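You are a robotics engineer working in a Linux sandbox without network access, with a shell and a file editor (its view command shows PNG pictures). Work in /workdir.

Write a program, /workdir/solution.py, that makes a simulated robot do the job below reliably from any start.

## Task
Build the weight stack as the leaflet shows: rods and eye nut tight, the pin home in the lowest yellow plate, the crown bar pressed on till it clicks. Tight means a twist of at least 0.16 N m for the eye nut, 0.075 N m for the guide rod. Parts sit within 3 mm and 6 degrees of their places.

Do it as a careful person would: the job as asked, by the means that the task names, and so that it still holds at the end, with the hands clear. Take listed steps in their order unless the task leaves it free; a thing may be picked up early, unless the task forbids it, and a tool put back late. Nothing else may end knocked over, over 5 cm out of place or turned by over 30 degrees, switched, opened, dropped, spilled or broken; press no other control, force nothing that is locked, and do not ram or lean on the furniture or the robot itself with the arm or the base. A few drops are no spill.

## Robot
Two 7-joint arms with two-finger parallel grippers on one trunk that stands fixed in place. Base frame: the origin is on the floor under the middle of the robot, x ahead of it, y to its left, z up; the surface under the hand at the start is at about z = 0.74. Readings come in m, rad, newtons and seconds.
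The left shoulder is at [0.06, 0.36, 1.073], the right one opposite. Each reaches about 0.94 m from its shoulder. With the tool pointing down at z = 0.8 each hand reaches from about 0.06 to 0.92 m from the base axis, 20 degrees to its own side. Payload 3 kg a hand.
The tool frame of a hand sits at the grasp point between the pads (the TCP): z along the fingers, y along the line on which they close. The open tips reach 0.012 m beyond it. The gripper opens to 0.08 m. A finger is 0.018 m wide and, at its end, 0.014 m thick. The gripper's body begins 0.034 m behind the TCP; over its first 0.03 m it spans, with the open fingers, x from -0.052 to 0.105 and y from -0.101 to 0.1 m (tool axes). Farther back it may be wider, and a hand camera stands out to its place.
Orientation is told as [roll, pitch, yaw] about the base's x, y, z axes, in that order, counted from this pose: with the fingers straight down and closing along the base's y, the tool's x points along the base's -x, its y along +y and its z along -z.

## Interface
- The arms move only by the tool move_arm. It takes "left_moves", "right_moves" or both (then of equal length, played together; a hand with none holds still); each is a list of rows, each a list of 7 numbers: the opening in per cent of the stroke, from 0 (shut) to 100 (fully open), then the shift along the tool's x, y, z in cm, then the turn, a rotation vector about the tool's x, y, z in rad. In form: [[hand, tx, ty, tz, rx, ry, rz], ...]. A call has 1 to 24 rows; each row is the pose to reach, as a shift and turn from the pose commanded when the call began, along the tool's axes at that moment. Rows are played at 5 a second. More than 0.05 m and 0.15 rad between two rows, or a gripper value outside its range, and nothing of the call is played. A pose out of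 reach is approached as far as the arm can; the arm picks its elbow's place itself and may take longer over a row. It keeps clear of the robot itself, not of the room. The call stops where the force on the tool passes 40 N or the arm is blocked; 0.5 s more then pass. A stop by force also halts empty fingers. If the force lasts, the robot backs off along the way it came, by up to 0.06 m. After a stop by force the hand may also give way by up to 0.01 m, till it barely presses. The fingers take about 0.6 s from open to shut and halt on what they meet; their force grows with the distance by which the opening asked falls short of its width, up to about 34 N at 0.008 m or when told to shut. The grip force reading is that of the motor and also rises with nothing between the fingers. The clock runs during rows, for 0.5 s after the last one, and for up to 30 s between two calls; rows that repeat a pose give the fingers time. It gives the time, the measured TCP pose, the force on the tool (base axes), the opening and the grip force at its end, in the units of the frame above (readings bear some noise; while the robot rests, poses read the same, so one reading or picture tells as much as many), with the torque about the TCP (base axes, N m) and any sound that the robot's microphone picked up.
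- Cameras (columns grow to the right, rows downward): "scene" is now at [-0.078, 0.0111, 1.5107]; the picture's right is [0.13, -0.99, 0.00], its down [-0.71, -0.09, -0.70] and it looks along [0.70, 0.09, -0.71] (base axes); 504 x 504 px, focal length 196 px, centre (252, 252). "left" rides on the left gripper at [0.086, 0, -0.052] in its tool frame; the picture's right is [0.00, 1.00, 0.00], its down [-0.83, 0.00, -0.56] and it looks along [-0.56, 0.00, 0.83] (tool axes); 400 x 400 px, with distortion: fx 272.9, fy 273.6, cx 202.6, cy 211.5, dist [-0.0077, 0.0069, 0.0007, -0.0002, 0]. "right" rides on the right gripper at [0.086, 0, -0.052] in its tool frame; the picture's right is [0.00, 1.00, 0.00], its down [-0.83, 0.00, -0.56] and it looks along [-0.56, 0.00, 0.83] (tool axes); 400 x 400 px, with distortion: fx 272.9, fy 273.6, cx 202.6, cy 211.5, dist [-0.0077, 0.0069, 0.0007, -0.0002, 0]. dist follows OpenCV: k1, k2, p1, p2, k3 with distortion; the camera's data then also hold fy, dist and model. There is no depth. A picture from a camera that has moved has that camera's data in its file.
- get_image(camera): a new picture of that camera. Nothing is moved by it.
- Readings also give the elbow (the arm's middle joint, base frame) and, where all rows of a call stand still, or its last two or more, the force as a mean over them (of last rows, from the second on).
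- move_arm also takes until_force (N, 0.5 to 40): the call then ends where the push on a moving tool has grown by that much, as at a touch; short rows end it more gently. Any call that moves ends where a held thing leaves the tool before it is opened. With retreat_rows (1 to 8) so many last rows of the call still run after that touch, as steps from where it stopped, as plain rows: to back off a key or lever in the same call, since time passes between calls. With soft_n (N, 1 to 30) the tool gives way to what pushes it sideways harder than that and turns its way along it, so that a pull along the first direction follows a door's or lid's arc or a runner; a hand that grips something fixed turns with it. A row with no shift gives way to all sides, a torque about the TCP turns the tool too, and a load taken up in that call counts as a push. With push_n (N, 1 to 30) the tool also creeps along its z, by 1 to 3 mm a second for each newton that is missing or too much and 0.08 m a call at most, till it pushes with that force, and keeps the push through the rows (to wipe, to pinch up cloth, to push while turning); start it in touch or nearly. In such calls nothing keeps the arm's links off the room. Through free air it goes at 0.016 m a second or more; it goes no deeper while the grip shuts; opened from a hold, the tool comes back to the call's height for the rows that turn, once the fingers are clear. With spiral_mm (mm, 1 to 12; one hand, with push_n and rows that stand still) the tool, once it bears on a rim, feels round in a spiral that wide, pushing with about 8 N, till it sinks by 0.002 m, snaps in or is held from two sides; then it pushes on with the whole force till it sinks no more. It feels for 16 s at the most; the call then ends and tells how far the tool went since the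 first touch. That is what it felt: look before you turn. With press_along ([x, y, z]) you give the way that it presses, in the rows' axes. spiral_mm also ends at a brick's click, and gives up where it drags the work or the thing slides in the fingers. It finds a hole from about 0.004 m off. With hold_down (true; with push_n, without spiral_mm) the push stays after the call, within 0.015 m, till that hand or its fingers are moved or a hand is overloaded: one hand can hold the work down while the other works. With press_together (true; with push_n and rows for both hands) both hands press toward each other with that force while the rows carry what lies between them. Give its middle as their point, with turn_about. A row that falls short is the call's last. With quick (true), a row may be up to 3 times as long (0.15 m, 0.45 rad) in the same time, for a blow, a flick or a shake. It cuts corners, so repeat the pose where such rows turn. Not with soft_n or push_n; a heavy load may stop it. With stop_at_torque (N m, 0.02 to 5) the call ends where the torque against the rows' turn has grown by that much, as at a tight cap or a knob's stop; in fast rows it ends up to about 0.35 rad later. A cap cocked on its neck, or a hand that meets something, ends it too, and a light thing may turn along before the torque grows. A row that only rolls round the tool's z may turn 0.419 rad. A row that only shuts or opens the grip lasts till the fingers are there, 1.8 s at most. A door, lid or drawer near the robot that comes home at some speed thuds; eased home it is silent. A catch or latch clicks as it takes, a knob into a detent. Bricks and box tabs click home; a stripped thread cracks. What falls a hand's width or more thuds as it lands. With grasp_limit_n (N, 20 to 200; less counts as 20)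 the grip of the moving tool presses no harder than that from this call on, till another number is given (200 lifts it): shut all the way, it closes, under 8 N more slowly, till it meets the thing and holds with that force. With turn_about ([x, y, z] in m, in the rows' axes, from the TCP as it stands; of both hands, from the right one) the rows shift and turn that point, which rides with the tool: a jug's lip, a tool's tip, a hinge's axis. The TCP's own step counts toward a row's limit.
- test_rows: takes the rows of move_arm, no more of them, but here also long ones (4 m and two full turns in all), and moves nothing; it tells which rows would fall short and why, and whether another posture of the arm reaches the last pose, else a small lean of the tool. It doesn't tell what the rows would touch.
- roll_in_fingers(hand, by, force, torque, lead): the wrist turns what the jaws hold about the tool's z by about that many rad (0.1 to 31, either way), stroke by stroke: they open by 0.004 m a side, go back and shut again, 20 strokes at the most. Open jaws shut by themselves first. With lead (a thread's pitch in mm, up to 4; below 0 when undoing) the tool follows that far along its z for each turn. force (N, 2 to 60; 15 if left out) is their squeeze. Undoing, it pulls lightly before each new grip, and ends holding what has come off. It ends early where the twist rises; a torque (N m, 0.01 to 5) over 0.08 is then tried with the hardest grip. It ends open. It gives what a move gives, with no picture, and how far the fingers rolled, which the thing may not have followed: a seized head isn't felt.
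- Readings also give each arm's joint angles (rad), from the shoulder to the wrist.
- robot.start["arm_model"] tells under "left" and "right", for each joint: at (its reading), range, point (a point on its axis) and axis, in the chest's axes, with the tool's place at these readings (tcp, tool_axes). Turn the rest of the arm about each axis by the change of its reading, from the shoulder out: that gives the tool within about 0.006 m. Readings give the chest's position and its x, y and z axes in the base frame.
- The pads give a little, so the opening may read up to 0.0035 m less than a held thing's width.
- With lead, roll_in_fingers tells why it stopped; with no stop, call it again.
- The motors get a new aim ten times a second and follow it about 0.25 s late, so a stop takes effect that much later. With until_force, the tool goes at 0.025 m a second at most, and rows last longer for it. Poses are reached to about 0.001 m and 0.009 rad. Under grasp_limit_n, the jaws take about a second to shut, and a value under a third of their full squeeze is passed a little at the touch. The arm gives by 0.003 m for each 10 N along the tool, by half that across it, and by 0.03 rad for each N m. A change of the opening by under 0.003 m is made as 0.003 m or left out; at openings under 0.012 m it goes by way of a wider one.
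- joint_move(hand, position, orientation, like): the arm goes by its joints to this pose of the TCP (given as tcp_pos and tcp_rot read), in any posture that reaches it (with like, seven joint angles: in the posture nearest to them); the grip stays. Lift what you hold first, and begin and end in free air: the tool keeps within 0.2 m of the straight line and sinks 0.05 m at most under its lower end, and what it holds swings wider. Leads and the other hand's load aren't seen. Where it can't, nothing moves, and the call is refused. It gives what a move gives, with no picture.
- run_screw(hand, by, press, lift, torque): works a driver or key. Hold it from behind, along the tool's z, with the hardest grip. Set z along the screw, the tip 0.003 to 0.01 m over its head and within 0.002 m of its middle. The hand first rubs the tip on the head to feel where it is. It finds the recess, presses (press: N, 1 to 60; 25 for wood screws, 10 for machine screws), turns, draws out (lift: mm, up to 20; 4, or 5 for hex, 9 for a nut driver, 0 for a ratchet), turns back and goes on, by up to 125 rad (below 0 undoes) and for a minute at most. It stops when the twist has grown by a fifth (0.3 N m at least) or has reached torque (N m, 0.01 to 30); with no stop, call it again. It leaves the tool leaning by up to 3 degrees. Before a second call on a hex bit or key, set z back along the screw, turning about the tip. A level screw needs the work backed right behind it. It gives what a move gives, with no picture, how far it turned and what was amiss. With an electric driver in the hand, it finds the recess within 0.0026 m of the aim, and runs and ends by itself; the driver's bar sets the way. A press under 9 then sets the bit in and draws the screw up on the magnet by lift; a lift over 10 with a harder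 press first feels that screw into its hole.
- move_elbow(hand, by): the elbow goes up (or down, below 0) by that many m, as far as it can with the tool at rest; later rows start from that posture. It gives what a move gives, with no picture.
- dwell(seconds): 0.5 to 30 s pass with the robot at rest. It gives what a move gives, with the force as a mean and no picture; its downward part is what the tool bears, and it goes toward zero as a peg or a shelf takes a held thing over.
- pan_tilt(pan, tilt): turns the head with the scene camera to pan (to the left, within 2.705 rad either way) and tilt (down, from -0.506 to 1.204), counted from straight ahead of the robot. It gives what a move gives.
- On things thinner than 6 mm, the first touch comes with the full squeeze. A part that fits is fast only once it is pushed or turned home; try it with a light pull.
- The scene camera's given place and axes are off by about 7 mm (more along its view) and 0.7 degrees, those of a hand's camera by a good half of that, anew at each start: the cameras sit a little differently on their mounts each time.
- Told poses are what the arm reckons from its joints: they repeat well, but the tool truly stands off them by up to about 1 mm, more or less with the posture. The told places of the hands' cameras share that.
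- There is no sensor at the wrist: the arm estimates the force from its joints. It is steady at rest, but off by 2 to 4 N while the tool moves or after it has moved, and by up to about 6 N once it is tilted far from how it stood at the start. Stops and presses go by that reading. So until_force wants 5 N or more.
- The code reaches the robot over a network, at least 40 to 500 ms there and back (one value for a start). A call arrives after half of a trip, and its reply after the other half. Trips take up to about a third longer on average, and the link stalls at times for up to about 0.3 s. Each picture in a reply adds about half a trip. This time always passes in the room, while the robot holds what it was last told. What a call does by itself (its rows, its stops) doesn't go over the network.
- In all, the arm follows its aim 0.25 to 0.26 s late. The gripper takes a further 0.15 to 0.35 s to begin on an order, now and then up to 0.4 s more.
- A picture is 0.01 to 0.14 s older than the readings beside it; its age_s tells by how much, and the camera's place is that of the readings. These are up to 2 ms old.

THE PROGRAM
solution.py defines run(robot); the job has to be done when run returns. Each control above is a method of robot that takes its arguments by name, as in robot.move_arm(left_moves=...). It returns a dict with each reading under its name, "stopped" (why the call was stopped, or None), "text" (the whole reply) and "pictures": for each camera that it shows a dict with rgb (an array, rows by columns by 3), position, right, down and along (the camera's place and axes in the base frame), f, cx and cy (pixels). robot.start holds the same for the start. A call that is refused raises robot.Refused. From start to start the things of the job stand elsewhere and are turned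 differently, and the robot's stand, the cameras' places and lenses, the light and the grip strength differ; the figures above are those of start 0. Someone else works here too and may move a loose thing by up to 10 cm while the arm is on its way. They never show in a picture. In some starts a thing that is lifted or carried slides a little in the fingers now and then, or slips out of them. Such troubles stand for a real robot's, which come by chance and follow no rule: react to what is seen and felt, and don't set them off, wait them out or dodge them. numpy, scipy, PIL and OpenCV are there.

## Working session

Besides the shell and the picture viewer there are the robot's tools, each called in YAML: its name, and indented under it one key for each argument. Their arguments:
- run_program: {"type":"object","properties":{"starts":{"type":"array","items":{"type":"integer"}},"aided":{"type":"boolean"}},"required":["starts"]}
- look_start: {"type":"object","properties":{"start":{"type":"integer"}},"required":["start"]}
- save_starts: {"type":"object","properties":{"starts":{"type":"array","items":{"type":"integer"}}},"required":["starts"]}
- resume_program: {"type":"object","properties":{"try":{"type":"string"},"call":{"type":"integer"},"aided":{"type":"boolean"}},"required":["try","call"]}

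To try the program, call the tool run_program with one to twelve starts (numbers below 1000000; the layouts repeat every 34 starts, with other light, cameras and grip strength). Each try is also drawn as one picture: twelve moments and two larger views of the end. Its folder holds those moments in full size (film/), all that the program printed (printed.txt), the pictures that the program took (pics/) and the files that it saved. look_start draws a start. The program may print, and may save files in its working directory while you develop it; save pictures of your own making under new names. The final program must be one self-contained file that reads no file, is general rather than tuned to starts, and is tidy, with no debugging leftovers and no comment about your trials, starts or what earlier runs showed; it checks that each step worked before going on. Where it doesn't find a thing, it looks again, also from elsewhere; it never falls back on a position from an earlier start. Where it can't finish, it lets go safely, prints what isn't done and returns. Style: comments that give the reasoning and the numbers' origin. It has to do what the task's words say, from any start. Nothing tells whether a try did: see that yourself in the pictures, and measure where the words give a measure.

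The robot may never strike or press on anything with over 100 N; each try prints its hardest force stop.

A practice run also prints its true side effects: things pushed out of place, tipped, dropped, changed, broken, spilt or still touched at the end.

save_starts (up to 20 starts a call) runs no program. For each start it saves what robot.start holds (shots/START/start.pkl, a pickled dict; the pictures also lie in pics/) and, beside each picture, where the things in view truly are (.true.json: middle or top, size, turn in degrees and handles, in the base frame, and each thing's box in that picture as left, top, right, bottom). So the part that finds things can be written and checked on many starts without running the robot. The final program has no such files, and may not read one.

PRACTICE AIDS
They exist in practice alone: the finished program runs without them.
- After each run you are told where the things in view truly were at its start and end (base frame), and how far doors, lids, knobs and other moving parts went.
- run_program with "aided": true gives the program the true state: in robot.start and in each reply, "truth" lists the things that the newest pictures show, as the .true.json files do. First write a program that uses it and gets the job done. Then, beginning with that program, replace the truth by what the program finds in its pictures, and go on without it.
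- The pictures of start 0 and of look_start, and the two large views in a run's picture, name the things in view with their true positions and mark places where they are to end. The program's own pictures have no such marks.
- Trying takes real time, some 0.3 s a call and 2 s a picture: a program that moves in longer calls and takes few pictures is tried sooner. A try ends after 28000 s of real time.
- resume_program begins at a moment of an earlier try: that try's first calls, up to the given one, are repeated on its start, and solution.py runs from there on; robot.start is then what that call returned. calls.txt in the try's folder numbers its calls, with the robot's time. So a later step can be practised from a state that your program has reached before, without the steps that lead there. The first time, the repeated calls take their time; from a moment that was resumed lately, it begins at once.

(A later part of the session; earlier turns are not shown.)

```bash
cd /workdir && ls -la . src && wc -l src/* && cat mkexp.sh && cat dbg.py
```

```text
.:
total 192
drwxr-xr-x  9 agent agent  4096 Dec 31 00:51 .
drwxr-xr-x 22 root  root   4096 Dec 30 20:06 ..
drwxr-xr-x  2 agent agent  4096 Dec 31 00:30 __pycache__
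-rw-r--r--  1 agent agent  1365 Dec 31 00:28 dbg.py
-rw-r--r--  1 agent agent  2892 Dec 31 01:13 dev.py
-rw-r--r--  1 agent agent  1373 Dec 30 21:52 exp1.py
-rw-r--r--  1 agent agent  1669 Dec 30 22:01 exp2.py
-rw-r--r--  1 agent agent  1463 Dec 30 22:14 exp3.py
-rw-r--r--  1 agent agent   463 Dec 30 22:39 exp4.py
-rw-r--r--  1 agent agent   567 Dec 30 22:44 exp5.py
-rw-r--r--  1 agent agent   584 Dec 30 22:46 exp6.py
-rw-r--r--  1 agent agent   567 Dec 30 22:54 exp7.py
-rw-r--r--  1 agent agent   637 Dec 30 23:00 exp8.py
-rw-r--r--  1 agent agent  1733 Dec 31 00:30 exp9.py
-rw-r--r--  1 agent agent   457 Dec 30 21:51 fix0.pkl
-rw-r--r--  1 agent agent  1311 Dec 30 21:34 geo0.py
-rw-r--r--  1 agent agent   873 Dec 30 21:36 geo1.py
-rw-r--r--  1 agent agent  2335 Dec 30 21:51 geo2.py
-rw-r--r--  1 agent agent  1617 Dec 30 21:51 geo3.py
-rw-r--r--  1 agent agent   385 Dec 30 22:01 geo4.py
-rw-r--r--  1 agent agent   689 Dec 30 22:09 geo5.py
-rw-r--r--  1 agent agent   715 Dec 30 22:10 geo6.py
-rw-r--r--  1 agent agent  4244 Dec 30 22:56 h0.py
-rwxr-xr-x  1 agent agent    99 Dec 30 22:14 mkexp.sh
-rw-r--r--  1 agent agent   616 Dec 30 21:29 mont.py
drwxr-xr-x  2 agent agent  4096 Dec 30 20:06 pics
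drwxr-xr-x 33 agent agent  4096 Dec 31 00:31 runs
drwxr-xr-x 36 agent agent  4096 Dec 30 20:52 shots
-rw-r--r--  1 agent agent   537 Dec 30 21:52 show.py
-rw-r--r--  1 agent agent  1836 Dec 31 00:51 sim.py
-rw-r--r--  1 agent agent 38111 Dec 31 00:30 solution.py
drwxr-xr-x  2 agent agent  4096 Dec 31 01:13 src
drwxr-xr-x  3 agent agent  4096 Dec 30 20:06 start0
drwxr-xr-x  2 agent agent  4096 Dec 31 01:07 tmp
-rw-r--r--  1 agent agent  1035 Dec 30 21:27 tools.py
-rw-r--r--  1 agent agent  2209 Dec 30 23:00 w0.py

src:
total 116
drwxr-xr-x 2 agent agent  4096 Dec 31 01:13 .
drwxr-xr-x 9 agent agent  4096 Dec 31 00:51 ..
-rw-r--r-- 1 agent agent  1937 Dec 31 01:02 a_geometry.py
-rw-r--r-- 1 agent agent  9392 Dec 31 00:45 b_parts.py
-rw-r--r-- 1 agent agent 11276 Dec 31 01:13 c_vision.py
-rw-r--r-- 1 agent agent  8219 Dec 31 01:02 d_kinematics.py
-rw-r--r-- 1 agent agent  5699 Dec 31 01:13 e_arm.py
-rw-r--r-- 1 agent agent  4275 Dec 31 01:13 f_motion.py
-rw-r--r-- 1 agent agent 15585 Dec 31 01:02 g_finding.py
-rw-r--r-- 1 agent agent  8360 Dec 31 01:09 h_planning.py
-rw-r--r-- 1 agent agent  9710 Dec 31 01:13 i_bench.py
-rw-r--r-- 1 agent agent  8456 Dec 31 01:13 j_handling.py
   84 src/a_geometry.py
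  202 src/b_parts.py
  249 src/c_vision.py
  157 src/d_kinematics.py
  133 src/e_arm.py
  105 src/f_motion.py
  300 src/g_finding.py
  163 src/h_planning.py
  203 src/i_bench.py
  171 src/j_handling.py
 1767 total
#!/bin/bash
cd /workdir; cat src/*.py dbg.py "$@" > solution.py; python3 -m py_compile solution.py

import pickle
np.set_printoptions(precision=4,suppress=True,linewidth=170)
VIEWS=[]
_look=Arm.look
def _dlook(s):
    v=_look(s); VIEWS.append(v); pickle.dump({k:x for k,x in v.__dict__.items() if k in('rgb','told','cam','tool','opening','f','c','dist','size')}|{'side':s.side,'T':s.T},open(f'v{len(VIEWS)-1:03d}.pkl','wb')); return v
Arm.look=_dlook
def say(A,tag=''):
    r=A.reply
    ex=[l for l in r['text'].split('\n') if not l.startswith(('left_','right_','chest','head','t:')) and 'joints allow' not in l]
    print(f"[{r['t']}] {tag} {A.side[0]} p={A.T[:3,3]} rot={r[A.side+'_tcp_rot']} F={A.force} M={A.torque} w={A.opening} gf={r[A.side+'_grasp_force']}",*ex)
def tru(r,*names):
    t=r.get('truth'); t=t['things'] if isinstance(t,dict) else t
    for x in t or []:
        if any(n in x['name'] for n in names): print('   truth',x['name'],x['centre'],x['yaw'],x['tilt'],x['foot_top_z'])
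_read=Arm.read
def _dread(s,r):
    _read(s,r)
    t=r['text']
    if r['stopped'] or any(k in t for k in('out of reach','leant','blocked','click','crack','refus')):
        ex=[l for l in t.split('\n') if not l.startswith(('left_','right_','chest','head','t:')) and 'joints allow' not in l]
        print(f"   !! [{r['t']}] {s.side} p={s.T[:3,3]} F={s.force}",*ex)
    if ABORT and 'passed its limit' in t: raise SystemExit
    return r
ABORT=True
Arm.read=_dread
```

```bash
cd /workdir && cat src/a_geometry.py src/b_parts.py src/c_vision.py
```

```text
import copy
import functools
import heapq
import itertools

import cv2
import numpy as np
from scipy.spatial.transform import Rotation

# ----------------------------------------------------------------------------------------------
# Poses are 4 x 4 matrices. Lengths are metres, angles radians.
# ----------------------------------------------------------------------------------------------
MM = 0.001
EX, EY, EZ = np.eye(3)
DOWN = np.diag([-1.0, 1.0, -1.0])  # the tool's axes at roll = pitch = yaw = 0


def pose(p=(0, 0, 0), R=None):
    T = np.eye(4)
    T[:3, 3] = p
    if R is not None:
        T[:3, :3] = R
    return T


def rot(vector):
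    return cv2.Rodrigues(np.array(vector, float))[0]


def rotvec(R):
    return Rotation.from_matrix(R[:3, :3]).as_rotvec()


def shift(x=0.0, y=0.0, z=0.0):
    return pose((x, y, z))


def turn(x=0.0, y=0.0, z=0.0):
    return pose(R=rot((x, y, z)))


def inv(T):
    return pose(-T[:3, :3].T @ T[:3, 3], T[:3, :3].T)


def apply(T, points):
    return np.asarray(points, float) @ T[:3, :3].T + T[:3, 3]


def unit(v):
    v = np.asarray(v, float)
    return v / np.maximum(np.linalg.norm(v, axis=-1, keepdims=True), 1e-12)


def norm(v):
    return float(np.linalg.norm(v))


def wrap(angle, period=2 * np.pi):
    return (angle + period / 2) % period - period / 2


def flat(x, y, z, yaw=0.0):
    return pose((x, y, z), rot(yaw * EZ))


def yaw_of(T):
    return float(np.arctan2(T[1, 0], T[0, 0]))


def frame(p, z, x_hint):
    """The pose at p with the given z axis and its x axis as near to x_hint as may be."""
    z = unit(z)
    y = unit(np.cross(z, x_hint))
    return pose(p, np.column_stack([np.cross(y, z), y, z]))


def tool_pose(p, yaw=0.0, pitch=0.0, roll=0.0):
    return pose(p, rot(yaw * EZ) @ rot(pitch * EY) @ rot(roll * EX) @ DOWN)


def nudge(T, d):
    """T moved by d[:3] and turned by d[3:], both in its own axes."""
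    return T @ pose(d[:3], rot(d[3:]))
# ----------------------------------------------------------------------------------------------
# The parts. Sizes were measured by fitting these models to pictures from several sides.
# ----------------------------------------------------------------------------------------------
class Solid:
    """A convex box or cylinder (about its z) in a part's frame: hides edges, and is an obstacle."""

    def __init__(self, T, half, round_=False):
        self.T, self.half, self.round = T, np.array(half, float), round_

    def moved(self, T):
        return Solid(T @ self.T, self.half, self.round)

    def distance(self, points):
        q = np.abs(apply(inv(self.T), points))
        if self.round:
            d = np.stack([np.hypot(q[..., 0], q[..., 1]) - self.half[0], q[..., 2] - self.half[2]], -1)
        else:
            d = q - self.half
        return np.linalg.norm(np.maximum(d, 0), axis=-1) + np.minimum(d.max(-1), 0)

    def hides(self, eye, points, grow):
        """Whether the sight lines from eye to the points pass through the solid grown by `grow`."""
        back = inv(self.T)
        o = apply(back, eye)
        d = apply(back, points) - o
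        d[np.abs(d) < 1e-9] = 1e-9
        half = self.half + grow
        a, b = (-half - o) / d, (half - o) / d
        near, far = np.minimum(a, b).max(-1), np.maximum(a, b).min(-1)
        if self.round:
            A, B = (d[:, :2] ** 2).sum(-1), d[:, :2] @ o[:2]
            disc = B * B - A * (o[:2] @ o[:2] - half[0] ** 2)
            root = np.sqrt(np.maximum(disc, 0))
            near = np.maximum(near, (-B - root) / A)
            far = np.where(disc > 0, np.minimum(far, (-B + root) / A), -1)
        return (far > np.maximum(near, 0)) & (near < 1)


def box(size, centre=(0, 0, 0)):
    return Solid(pose(centre), np.array(size) / 2)


def cylinder(radius, z0, z1, x=0.0, y=0.0):
    return Solid(shift(x, y, (z0 + z1) / 2), (radius, radius, abs(z1 - z0) / 2), True)


# An edge list is an array of rows: point (3), tangent (3), weight.
def line(a, b, n, weight=1.0):
    a, b = np.array(a, float), np.array(b, float)
    t = (np.arange(n)[:, None] + 0.5) / n
    return np.hstack([a + (b - a) * t, np.tile(unit(b - a), (n, 1)), np.full((n, 1), weight)])


def circle(centre, radius, n, u=EX, v=EY, weight=1.0):
    a = (np.arange(n)[:, None] + 0.5) * 2 * np.pi / n
    return np.hstack([centre + radius * (np.cos(a) * u + np.sin(a) * v),
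                      np.cos(a) * v - np.sin(a) * u, np.full((n, 1), weight)])


def box_edges(size, eye, step, weight=1.0):
    """Edges of the faces turned to the eye; a face seen nearly edge-on gives no clean second edge."""
    half = np.array(size) / 2
    out = []
    for k in range(3):
        i, j = (k + 1) % 3, (k + 2) % 3
        for si, sj in itertools.product((-1, 1), repeat=2):
            a = np.zeros(3)
            a[i], a[j] = si * half[i], sj * half[j]
            sight = unit(eye - a)
            facing = np.array([si * sight[i], sj * sight[j]])
            if facing.max() > 0.1 and size[k] > 1.5 * step:
                e = np.eye(3)[k] * (half[k] - 1.5 * MM)
                out.append(line(a - e, a + e, int(size[k] / step), weight))
    return out


def outline(radius, z0, z1, eye, n, weight=1.0):
    """The two straight outline edges of a cylinder about z."""
    far = max(np.hypot(eye[0], eye[1]), radius * 1.01)
    mid, half = np.arctan2(eye[1], eye[0]), np.arccos(radius / far)
    sides = [radius * np.array([np.cos(a), np.sin(a), 0]) for a in (mid - half, mid + half)]
    return [line(s + z0 * EZ, s + z1 * EZ, n, weight) for s in sides]


def rim(radius, z, eye, n, side, weight=1.0):
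    """The arc of a cylinder's end rim (side +1: its upper end) that lies on the outline."""
    c = circle(z * EZ, radius, n, weight=weight)
    wall_seen = (c[:, :2] * (eye[:2] - c[:, :2])).sum(-1) > 0
    end_seen = side * (eye[2] - z) > 0
    return c[wall_seen != end_seen]


class Bar:
    """A flat bar with holes through it, x along its length; the origin is its middle."""

    def __init__(self, size, holes, cross_hole=None, step=5 * MM):
        self.size, self.holes, self.cross_hole, self.step = np.array(size), holes, cross_hole, step
        self.solids = [box(size)]

    def edges(self, eye):
        out = box_edges(self.size, eye, self.step)
        top = np.sign(eye[2]) * self.size[2] / 2
        if abs(eye[2]) - abs(top) > 0.2 * norm(eye):
            out += [circle((x, 0, top), r, 20) for x, r in self.holes]
        side = np.sign(eye[1]) * self.size[1] / 2
        if self.cross_hole and abs(eye[1]) - abs(side) > 0.4 * norm(eye):
            out.append(circle((0, side, 0), self.cross_hole, 12, EX, EZ))
        return np.vstack(out) if out else np.zeros((0, 7))


class Base(Bar):
    """The foot plate: x along the line of the rods, the yellow FRONT stripe on its -y side."""

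    def edges(self, eye):
        y, z = STRIPE - self.size[1] / 2, self.size[2] / 2
        return np.vstack([super().edges(eye), line((-0.095, y, z), (0.095, y, z), 20)])


class Turned:
    """A part turned about its z, from (radius, z0, z1) steps, each end chamfered or not."""

    def __init__(self, steps, rims, faces=(), step=3 * MM):
        self.steps, self.rims, self.faces, self.step = steps, rims, faces, step
        self.solids = [cylinder(*s) for s in steps]

    def edges(self, eye):
        out = []
        for radius, z0, z1 in self.steps:
            n = int(np.clip((z1 - z0) / self.step, 3, 30))
            out += outline(radius, z0 + 1.5 * MM, z1 - 1.5 * MM, eye, n)
        out += [rim(r, z, eye, n, side) for r, z, side, n in self.rims]
        out += [circle(z * EZ, r, n, weight=w) for r, z, side, n, w in self.faces
                if side * (eye[2] - z) > 0.2 * norm(eye - z * EZ)]
        return np.vstack(out)


PITCH = 45 * MM  # from the stack's middle to each guide rod
STRIPE = 5 * MM
BASE = Base((0.200, 0.110, 0.018), [(-PITCH, 4.2 * MM), (PITCH, 4.2 * MM)], step=8 * MM)
PLATE = Bar((0.130, 0.036, 0.012), [(-PITCH, 6.4 * MM), (0, 6.4 * MM), (PITCH, 6.4 * MM)], 3 * MM)
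CROWN = Bar((0.140, 0.032, 0.012), [(-PITCH, 4.45 * MM), (0, 4.9 * MM), (PITCH, 4.45 * MM)])
# The rod's origin is its top: spigot, shaft, threaded stud.
ROD = Turned([(4 * MM, -0.012, 0), (6 * MM, -0.231, -0.012), (4 * MM, -0.243, -0.231)],
             [(3.3 * MM, 0, 1, 16), (5.4 * MM, -0.0122, 1, 20)], step=2.5 * MM)
BUFFER = Turned([(0.015, -0.007, 0.007)], [(0.0145, 0.0062, 1, 40), (0.0145, -0.0062, -1, 40)],
                [(6.4 * MM, 0.0066, 1, 20, 0.7), (6.4 * MM, -0.0066, -1, 20, 0.7)])


class Group:
    """Several of the shapes above, each at its place in one part's frame."""

    def __init__(self, *members):
        self.members = members
        self.solids = [s.moved(T) for shape, T in members for s in shape.solids]

    def edges(self, eye):
        out = []
        for shape, T in self.members:
            e = shape.edges(apply(inv(T), eye))
            out.append(np.hstack([apply(T, e[:, :3]), e[:, 3:6] @ T[:3, :3].T, e[:, 6:]]))
        return np.vstack(out)


class Ring:
    """A ring of round wire in its frame's x-z plane."""

    def __init__(self, radius, wire):
        self.radius, self.wire = radius, wire
        self.solids = []

    def edges(self, eye):
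        c = circle(np.zeros(3), self.radius, 32, EX, EZ)
        c = c[c[:, 2] > -0.7 * self.radius]  # the foot of the ring runs into the collar
        aside = self.wire * unit(np.cross(c[:, 3:6], eye - c[:, :3]))
        return np.vstack([np.hstack([c[:, :3] + s * aside, c[:, 3:]]) for s in (-1, 1)])


HERE = np.eye(4)
# The head plate's origin is the middle of its plate; the stud stands on it, the stem hangs from it.
HEAD = Group((Bar((0.130, 0.036, 0.014), [(-PITCH, 6.4 * MM), (PITCH, 6.4 * MM)]), HERE),
             (Turned([(4 * MM, 0.007, 0.019)], [(3.3 * MM, 0.019, 1, 12)]), HERE),
             (Turned([(6 * MM, -0.131, -0.007)], []), HERE))
# The two fixtures stand with their origins on the table.
STAND = Group((Turned([(0.0115, 0.02, 0.129)], []), HERE))
STAND.solids += [box((0.044, 0.044, 0.014), (0, 0, 0.007)), box((0.084, 0.024, 0.008), (0, 0, 0.004))]
HOLDER = Group((Bar((0.100, 0.036, 0.060), [(-0.030, 7 * MM), (0.030, 7 * MM)]), shift(z=0.03)))
HOLDER.solids.append(box((0.140, 0.024, 0.008), (0, 0, 0.004)))
RACKED = [shift(x=x, z=0.255) for x in (-0.030, 0.030)]  # where the rods stand in their holder
PERCHED = shift(z=0.136)  # where the head plate rests in its stand
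FULL_STAND = Group((STAND, HERE), (HEAD, PERCHED))
FULL_HOLDER = Group((HOLDER, HERE), *[(ROD, T) for T in RACKED])
# The pin's frame is as it lies, like the bars': z up, x from the middle of its knob to its tip.
PIN_TIP = 0.051
PIN = Group((Turned([(0.0105, -0.011, 0.011), (2.4 * MM, 0.011, PIN_TIP)],
                    [(0.0102, 0.011, 1, 24), (0.0102, -0.011, -1, 24)]), turn(y=np.pi / 2)))
# The nut's origin is the middle of its collar, z toward the ring, y square to the ring's plane.
COLLAR, RING_AT = 0.007, 0.023
NUT = Group((Turned([(0.010, -COLLAR, COLLAR)], [(9.7 * MM, -COLLAR, -1, 24)], [(4 * MM, -COLLAR, -1, 12, 1.0)]), HERE),
            (Ring(0.013, 3 * MM), shift(z=RING_AT)))
NUT.bulk = NUT.solids + [box((0.032, 0.006, 0.032), (0, 0, RING_AT))]
# It stands on its collar, or lies on collar and ring, tipped by 104 degrees.
NUT_RESTS = [shift(z=COLLAR), shift(z=0.0114) @ turn(x=np.radians(104))]
# ----------------------------------------------------------------------------------------------
# Pictures, and fitting the drawn edges of a part to them
# ----------------------------------------------------------------------------------------------
MOUNT = pose((0.0864, 0, -0.0521), rot((-0.4676, -0.4676, 1.5196)))  # a hand's camera in its tool frame


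class View:
    """A hand camera's picture and pose; `fix` corrects the told pose for the mount's error."""

    def __init__(self, picture, opening, bias, fix):
        self.rgb = np.ascontiguousarray(picture["rgb"])
        self.img = cv2.GaussianBlur(self.rgb.astype(np.float32), (0, 0), 0.6)
        axes = np.column_stack([picture["right"], picture["down"], picture["along"]])
        self.told = pose(picture["position"] + bias, Rotation.from_matrix(axes).as_matrix())
        self.cam, self.tool = self.told @ fix, self.told @ inv(MOUNT)
        self.opening = opening
        self.wood, self.classes = None, None
        self.f = np.array([picture["f"], picture.get("fy", picture["f"])], float)
        self.c = np.array([picture["cx"], picture["cy"]], float)
        self.dist = np.array(picture.get("dist", np.zeros(5)), float)
        self.size = np.array(self.rgb.shape[1::-1])

    @property
    def eye(self):
        return self.cam[:3, 3]

    def project(self, points, cam=None):
        cam = self.cam if cam is None else cam
        q = (np.asarray(points, float) - cam[:3, 3]) @ cam[:3, :3]
        depth = np.maximum(q[..., 2], 1e-3)
        x, y = np.clip(q[..., 0] / depth, -3, 3), np.clip(q[..., 1] / depth, -3, 3)
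        k1, k2, p1, p2, k3 = self.dist
        r2 = np.minimum(x * x + y * y, 2.0)
        radial = 1 + r2 * (k1 + r2 * (k2 + r2 * k3))
        u = x * radial + 2 * p1 * x * y + p2 * (r2 + 2 * x * x)
        v = y * radial + p1 * (r2 + 2 * y * y) + 2 * p2 * x * y
        return np.stack([u, v], -1) * self.f + self.c

    def inside(self, uv, margin=2):
        return ((uv >= margin) & (uv <= self.size - 1 - margin)).all(-1)

    def sample(self, uv, img=None):
        """Bilinear samples at any array of pixel places."""
        img = self.img if img is None else img
        points = uv.reshape(-1, 2).astype(np.float32)
        rows = np.pad(points, ((0, -len(points) % 256), (0, 0))).reshape(-1, 256, 2)
        out = cv2.remap(img, rows, None, cv2.INTER_LINEAR, borderMode=cv2.BORDER_REPLICATE)
        return out.reshape(-1, *img.shape[2:])[:len(points)].reshape(uv.shape[:-1] + img.shape[2:])

    def rays(self, uv):
        q = (np.asarray(uv, float) - self.c) / self.f
        k1, k2 = self.dist[:2]
        r2 = (q * q).sum(-1, keepdims=True)
        q = q / (1 + r2 * (k1 + r2 * k2))
        return unit(np.concatenate([q, np.ones_like(r2)], -1) @ self.cam[:3, :3].T)

    def on_level(self, uv, z):
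        d = self.rays(uv)
        return self.eye + d * ((z - self.eye[2]) / np.minimum(d[..., 2], -1e-3))[..., None]

    def fingers(self):
        return [s.moved(self.tool) for s in finger_solids(self.opening)]

    def sees(self, points, solids=()):
        seen = self.inside(self.project(points), 4)
        seen &= (points - self.eye) @ self.cam[:3, 2] > 0.02
        for solid in self.fingers() + list(solids):
            seen &= ~solid.hides(self.eye, points, 1.5 * MM)
        return seen


def finger_solids(opening):
    """Each finger as its pad and the slanting shank behind it, in the tool's frame."""
    out = []
    for s in (-1, 1):
        out.append(box((0.018, 0.014, 0.021), (0, s * (opening / 2 + 0.007), 0.0015)))
        out.append(box((0.020, 0.024, 0.028), (0, s * (opening / 2 + 0.0155), -0.022)))
    return out


def visible_edges(part, T, view, solids=()):
    edges = part.edges(apply(inv(T), view.eye))
    eye = apply(inv(T), view.eye)
    keep = view.sees(apply(T, edges[:, :3]), solids)
    if len(part.solids) > 1:
        for solid in part.solids:
            keep &= ~solid.hides(eye, edges[:, :3], -0.7 * MM) | (np.abs(solid.distance(edges[:, :3])) < 0.8 * MM)
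    return edges[keep]


def edge_places(view, T, edges):
    """Where the edges fall in the picture, and their unit normals there."""
    uv = view.project(apply(T, edges[:, :3]))
    along = unit(view.project(apply(T, edges[:, :3] + 1e-4 * edges[:, 3:6])) - uv)
    return uv, np.stack([-along[:, 1], along[:, 0]], -1)


def contrast(a, b):
    """Colour difference, relative to the brightness so that shade and sun count alike."""
    return np.linalg.norm(a - b, axis=-1) / np.sqrt((a + b).mean(-1) / 2 + 20) / 11


def find_edges(view, uv, normal, reach):
    """The offset along each normal to the best edge within reach (pixels), and its strength."""
    steps = np.arange(-np.ceil(reach * 2) - 3, np.ceil(reach * 2) + 4) / 2
    along = np.stack([normal[:, 1], -normal[:, 0]], -1)
    at = uv[:, None] + steps[None, :, None] * normal[:, None]
    profile = sum(view.sample(at + k * along[:, None]) for k in (-0.8, 0, 0.8)) / 3
    slope = np.linalg.norm(profile[:, 4:] - profile[:, :-4], axis=-1)
    strength = contrast(profile[:, 4:], profile[:, :-4])[:, 1:-1]
    before, here, after = slope[:, :-2], slope[:, 1:-1], slope[:, 2:]
    offsets = steps[3:-3]
    peak = (here >= before) & (here > after)
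    score = peak * np.sqrt(strength) * np.exp(-0.5 * (offsets / reach) ** 2)
    i, k = np.arange(len(uv)), score.argmax(1)
    bend = np.minimum(before[i, k] - 2 * here[i, k] + after[i, k], -1e-6)
    fine = np.clip(0.25 * (before[i, k] - after[i, k]) / bend, -0.25, 0.25)
    return offsets[k] + fine, strength[i, k] * peak[i, k]


class Match:
    """The edges of one part, found in one picture near where the pose T puts them."""

    def __init__(self, part, T, view, reach, solids=()):
        self.view = view
        self.edges = visible_edges(part, T, view, solids)
        self.count = len(self.edges)
        uv, self.normal = edge_places(view, T, self.edges) if self.count else (np.zeros((0, 2)),) * 2
        offset, strength = find_edges(view, uv, self.normal, reach) if self.count else (np.zeros(0),) * 2
        self.found = uv + offset[:, None] * self.normal
        self.weight = self.edges[:, 6] * np.clip((strength - 0.03) / 0.12, 0, 1)
        self.hits = float((self.edges[:, 6] * (np.abs(offset) < 1.0) * (strength > 0.06)).sum())
        self.total = float(self.edges[:, 6].sum())

    def misfit(self, T, cam=None):
        return ((self.view.project(apply(T, self.edges[:, :3]), cam) - self.found) * self.normal).sum(-1)


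def solve(misfit, weight, x, sigma, scale, rounds=3):
    """Gauss-Newton on pixel misfits with a Cauchy loss; each unknown has a prior 0 +- sigma."""
    x = np.array(x, float)
    for _ in range(rounds):
        r = misfit(x)
        J = np.column_stack([(misfit(x + 1e-5 * e) - r) / 1e-5 for e in np.eye(len(x))])
        w = weight / (1 + (r / scale) ** 2)
        prior = (0.5 / np.asarray(sigma)) ** 2  # an edge is good to about half a pixel
        H = J.T @ (J * w[:, None]) + np.diag(prior)
        x -= np.linalg.solve(H, J.T @ (w * r) + prior * x)
    return x, 0.25 * np.linalg.inv(H)


class Fit:
    """A fitted pose, the share of the part's edges found there, and the spread of the unknowns."""

    def __init__(self, T, share=0.0, count=0, spread=None):
        self.T, self.share, self.count, self.spread = T, share, count, spread


def fit(part, T0, views, sigma, reaches=(6, 4, 2.5, 1.5, 1.5), solids=()):
    """Refine the pose T0 along those of its own six axes whose sigma is not 0."""
    sigma = np.array(sigma, float)
    free = np.flatnonzero(sigma)
    x, spread = np.zeros(len(free)), np.full(6, np.inf)

    def place(x):
        d = np.zeros(6)
        d[free] = x
        return nudge(T0, d)

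    def misfit(x):
        T = place(x)
        return np.concatenate([m.misfit(T) for m in matches])

    for reach in reaches:
        matches = [Match(part, place(x), v, reach, solids) for v in views]
        weight = np.concatenate([m.weight for m in matches] + [[]])
        if len(weight) < 8:
            return Fit(T0, spread=spread)
        x, cov = solve(misfit, weight, x, sigma[free], reach / 3)
    spread = np.zeros(6)
    spread[free] = np.sqrt(np.diag(cov))
    share = sum(m.hits for m in matches) / sum(m.total for m in matches)
    return Fit(place(x), share, len(weight), spread)


def close_fit(part, T0, views, sigma, doubt, solids=()):
    """The same for a part that may be `doubt` off, however large that is in these pictures."""
    pixels = doubt * max(v.f[0] / norm(v.eye - T0[:3, 3]) for v in views)
    return fit(part, T0, views, sigma, [max(1.5, pixels * k) for k in (1, 0.7, 0.45, 0.3, 0.2, 0)], solids)


def search(part, T0, view, axes, solids=(), keep=1):
    """The poses on a grid round T0 ({axis: offsets}) whose edges lie best on the picture's."""
    edges = visible_edges(part, T0, view, solids)
    if len(edges) < 8:
        return [T0]
    edges = edges[::max(1, len(edges) // 120)]
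    _, normal = edge_places(view, T0, edges)
    grid = np.zeros((int(np.prod([len(a) for a in axes.values()])), 6))
    grid[:, list(axes)] = list(itertools.product(*axes.values()))
    turns = Rotation.from_rotvec(grid[:, 3:]).as_matrix()
    uv = view.project(apply(T0, edges[:, :3] @ turns.transpose(0, 2, 1) + grid[:, None, :3]))
    strength = contrast(view.sample(uv + 1.5 * normal), view.sample(uv - 1.5 * normal))
    score = (np.sqrt(np.minimum(strength, 0.6)) * view.inside(uv) * edges[:, 6]).sum(1)
    best = []
    for k in np.argsort(-score)[:300]:
        if all(np.abs(uv[k] - uv[j]).max() > 5 for j in best):
            best.append(k)
            if len(best) == keep:
                break
    return [nudge(T0, grid[k]) for k in best]


def span(half, step):
    n = int(np.ceil(half / step))
    return np.arange(-n, n + 1) * step


def calibrate(views, base):
    """The error of a hand camera's mount, and the base plate's pose, from views of it all round.

    A wrong mount moves the plate differently in each view, which tells the two apart.
    """
    near = {0: span(0.014, 1.5 * MM), 1: span(0.014, 1.5 * MM)}
    for view in views:
        view.cam = view.told
    alone = [fit(BASE, search(BASE, base, v, near)[0], [v], [0.01] * 3 + [0.02] * 3) for v in views]
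    good = [(v, f.T) for v, f in zip(views, alone) if f.share > 0.5]
    if len(good) < 4:
        return None

    def place(x):
        return nudge(base, (*x[6:9], 0, 0, x[9]))

    def disagreement(x):
        gaps = [inv(place(x)) @ nudge(v.told, x[:6]) @ inv(v.told) @ T - HERE for v, T in good]
        return np.concatenate([(gap[:3] * (100, 100, 100, 1000)).ravel() for gap in gaps])

    def misfit(x):
        return np.concatenate([m.misfit(place(x), nudge(m.view.told, x[:6])) for m in matches])

    sigma = [0.01] * 8 + [0.3 * MM, 0.03]  # the table's height is known
    x, _ = solve(disagreement, np.ones(12 * len(good)), np.zeros(10), sigma, 1.0, 8)
    for reach in (4, 3, 2, 1.5, 1.5):
        for view in views:
            view.cam = nudge(view.told, x[:6])
        matches = [Match(BASE, place(x), v, reach) for v in views]
        x, _ = solve(misfit, np.concatenate([m.weight for m in matches]), x, sigma, reach / 3)
    return nudge(HERE, x[:6]), Fit(place(x), sum(m.hits for m in matches) / sum(m.total for m in matches))
```

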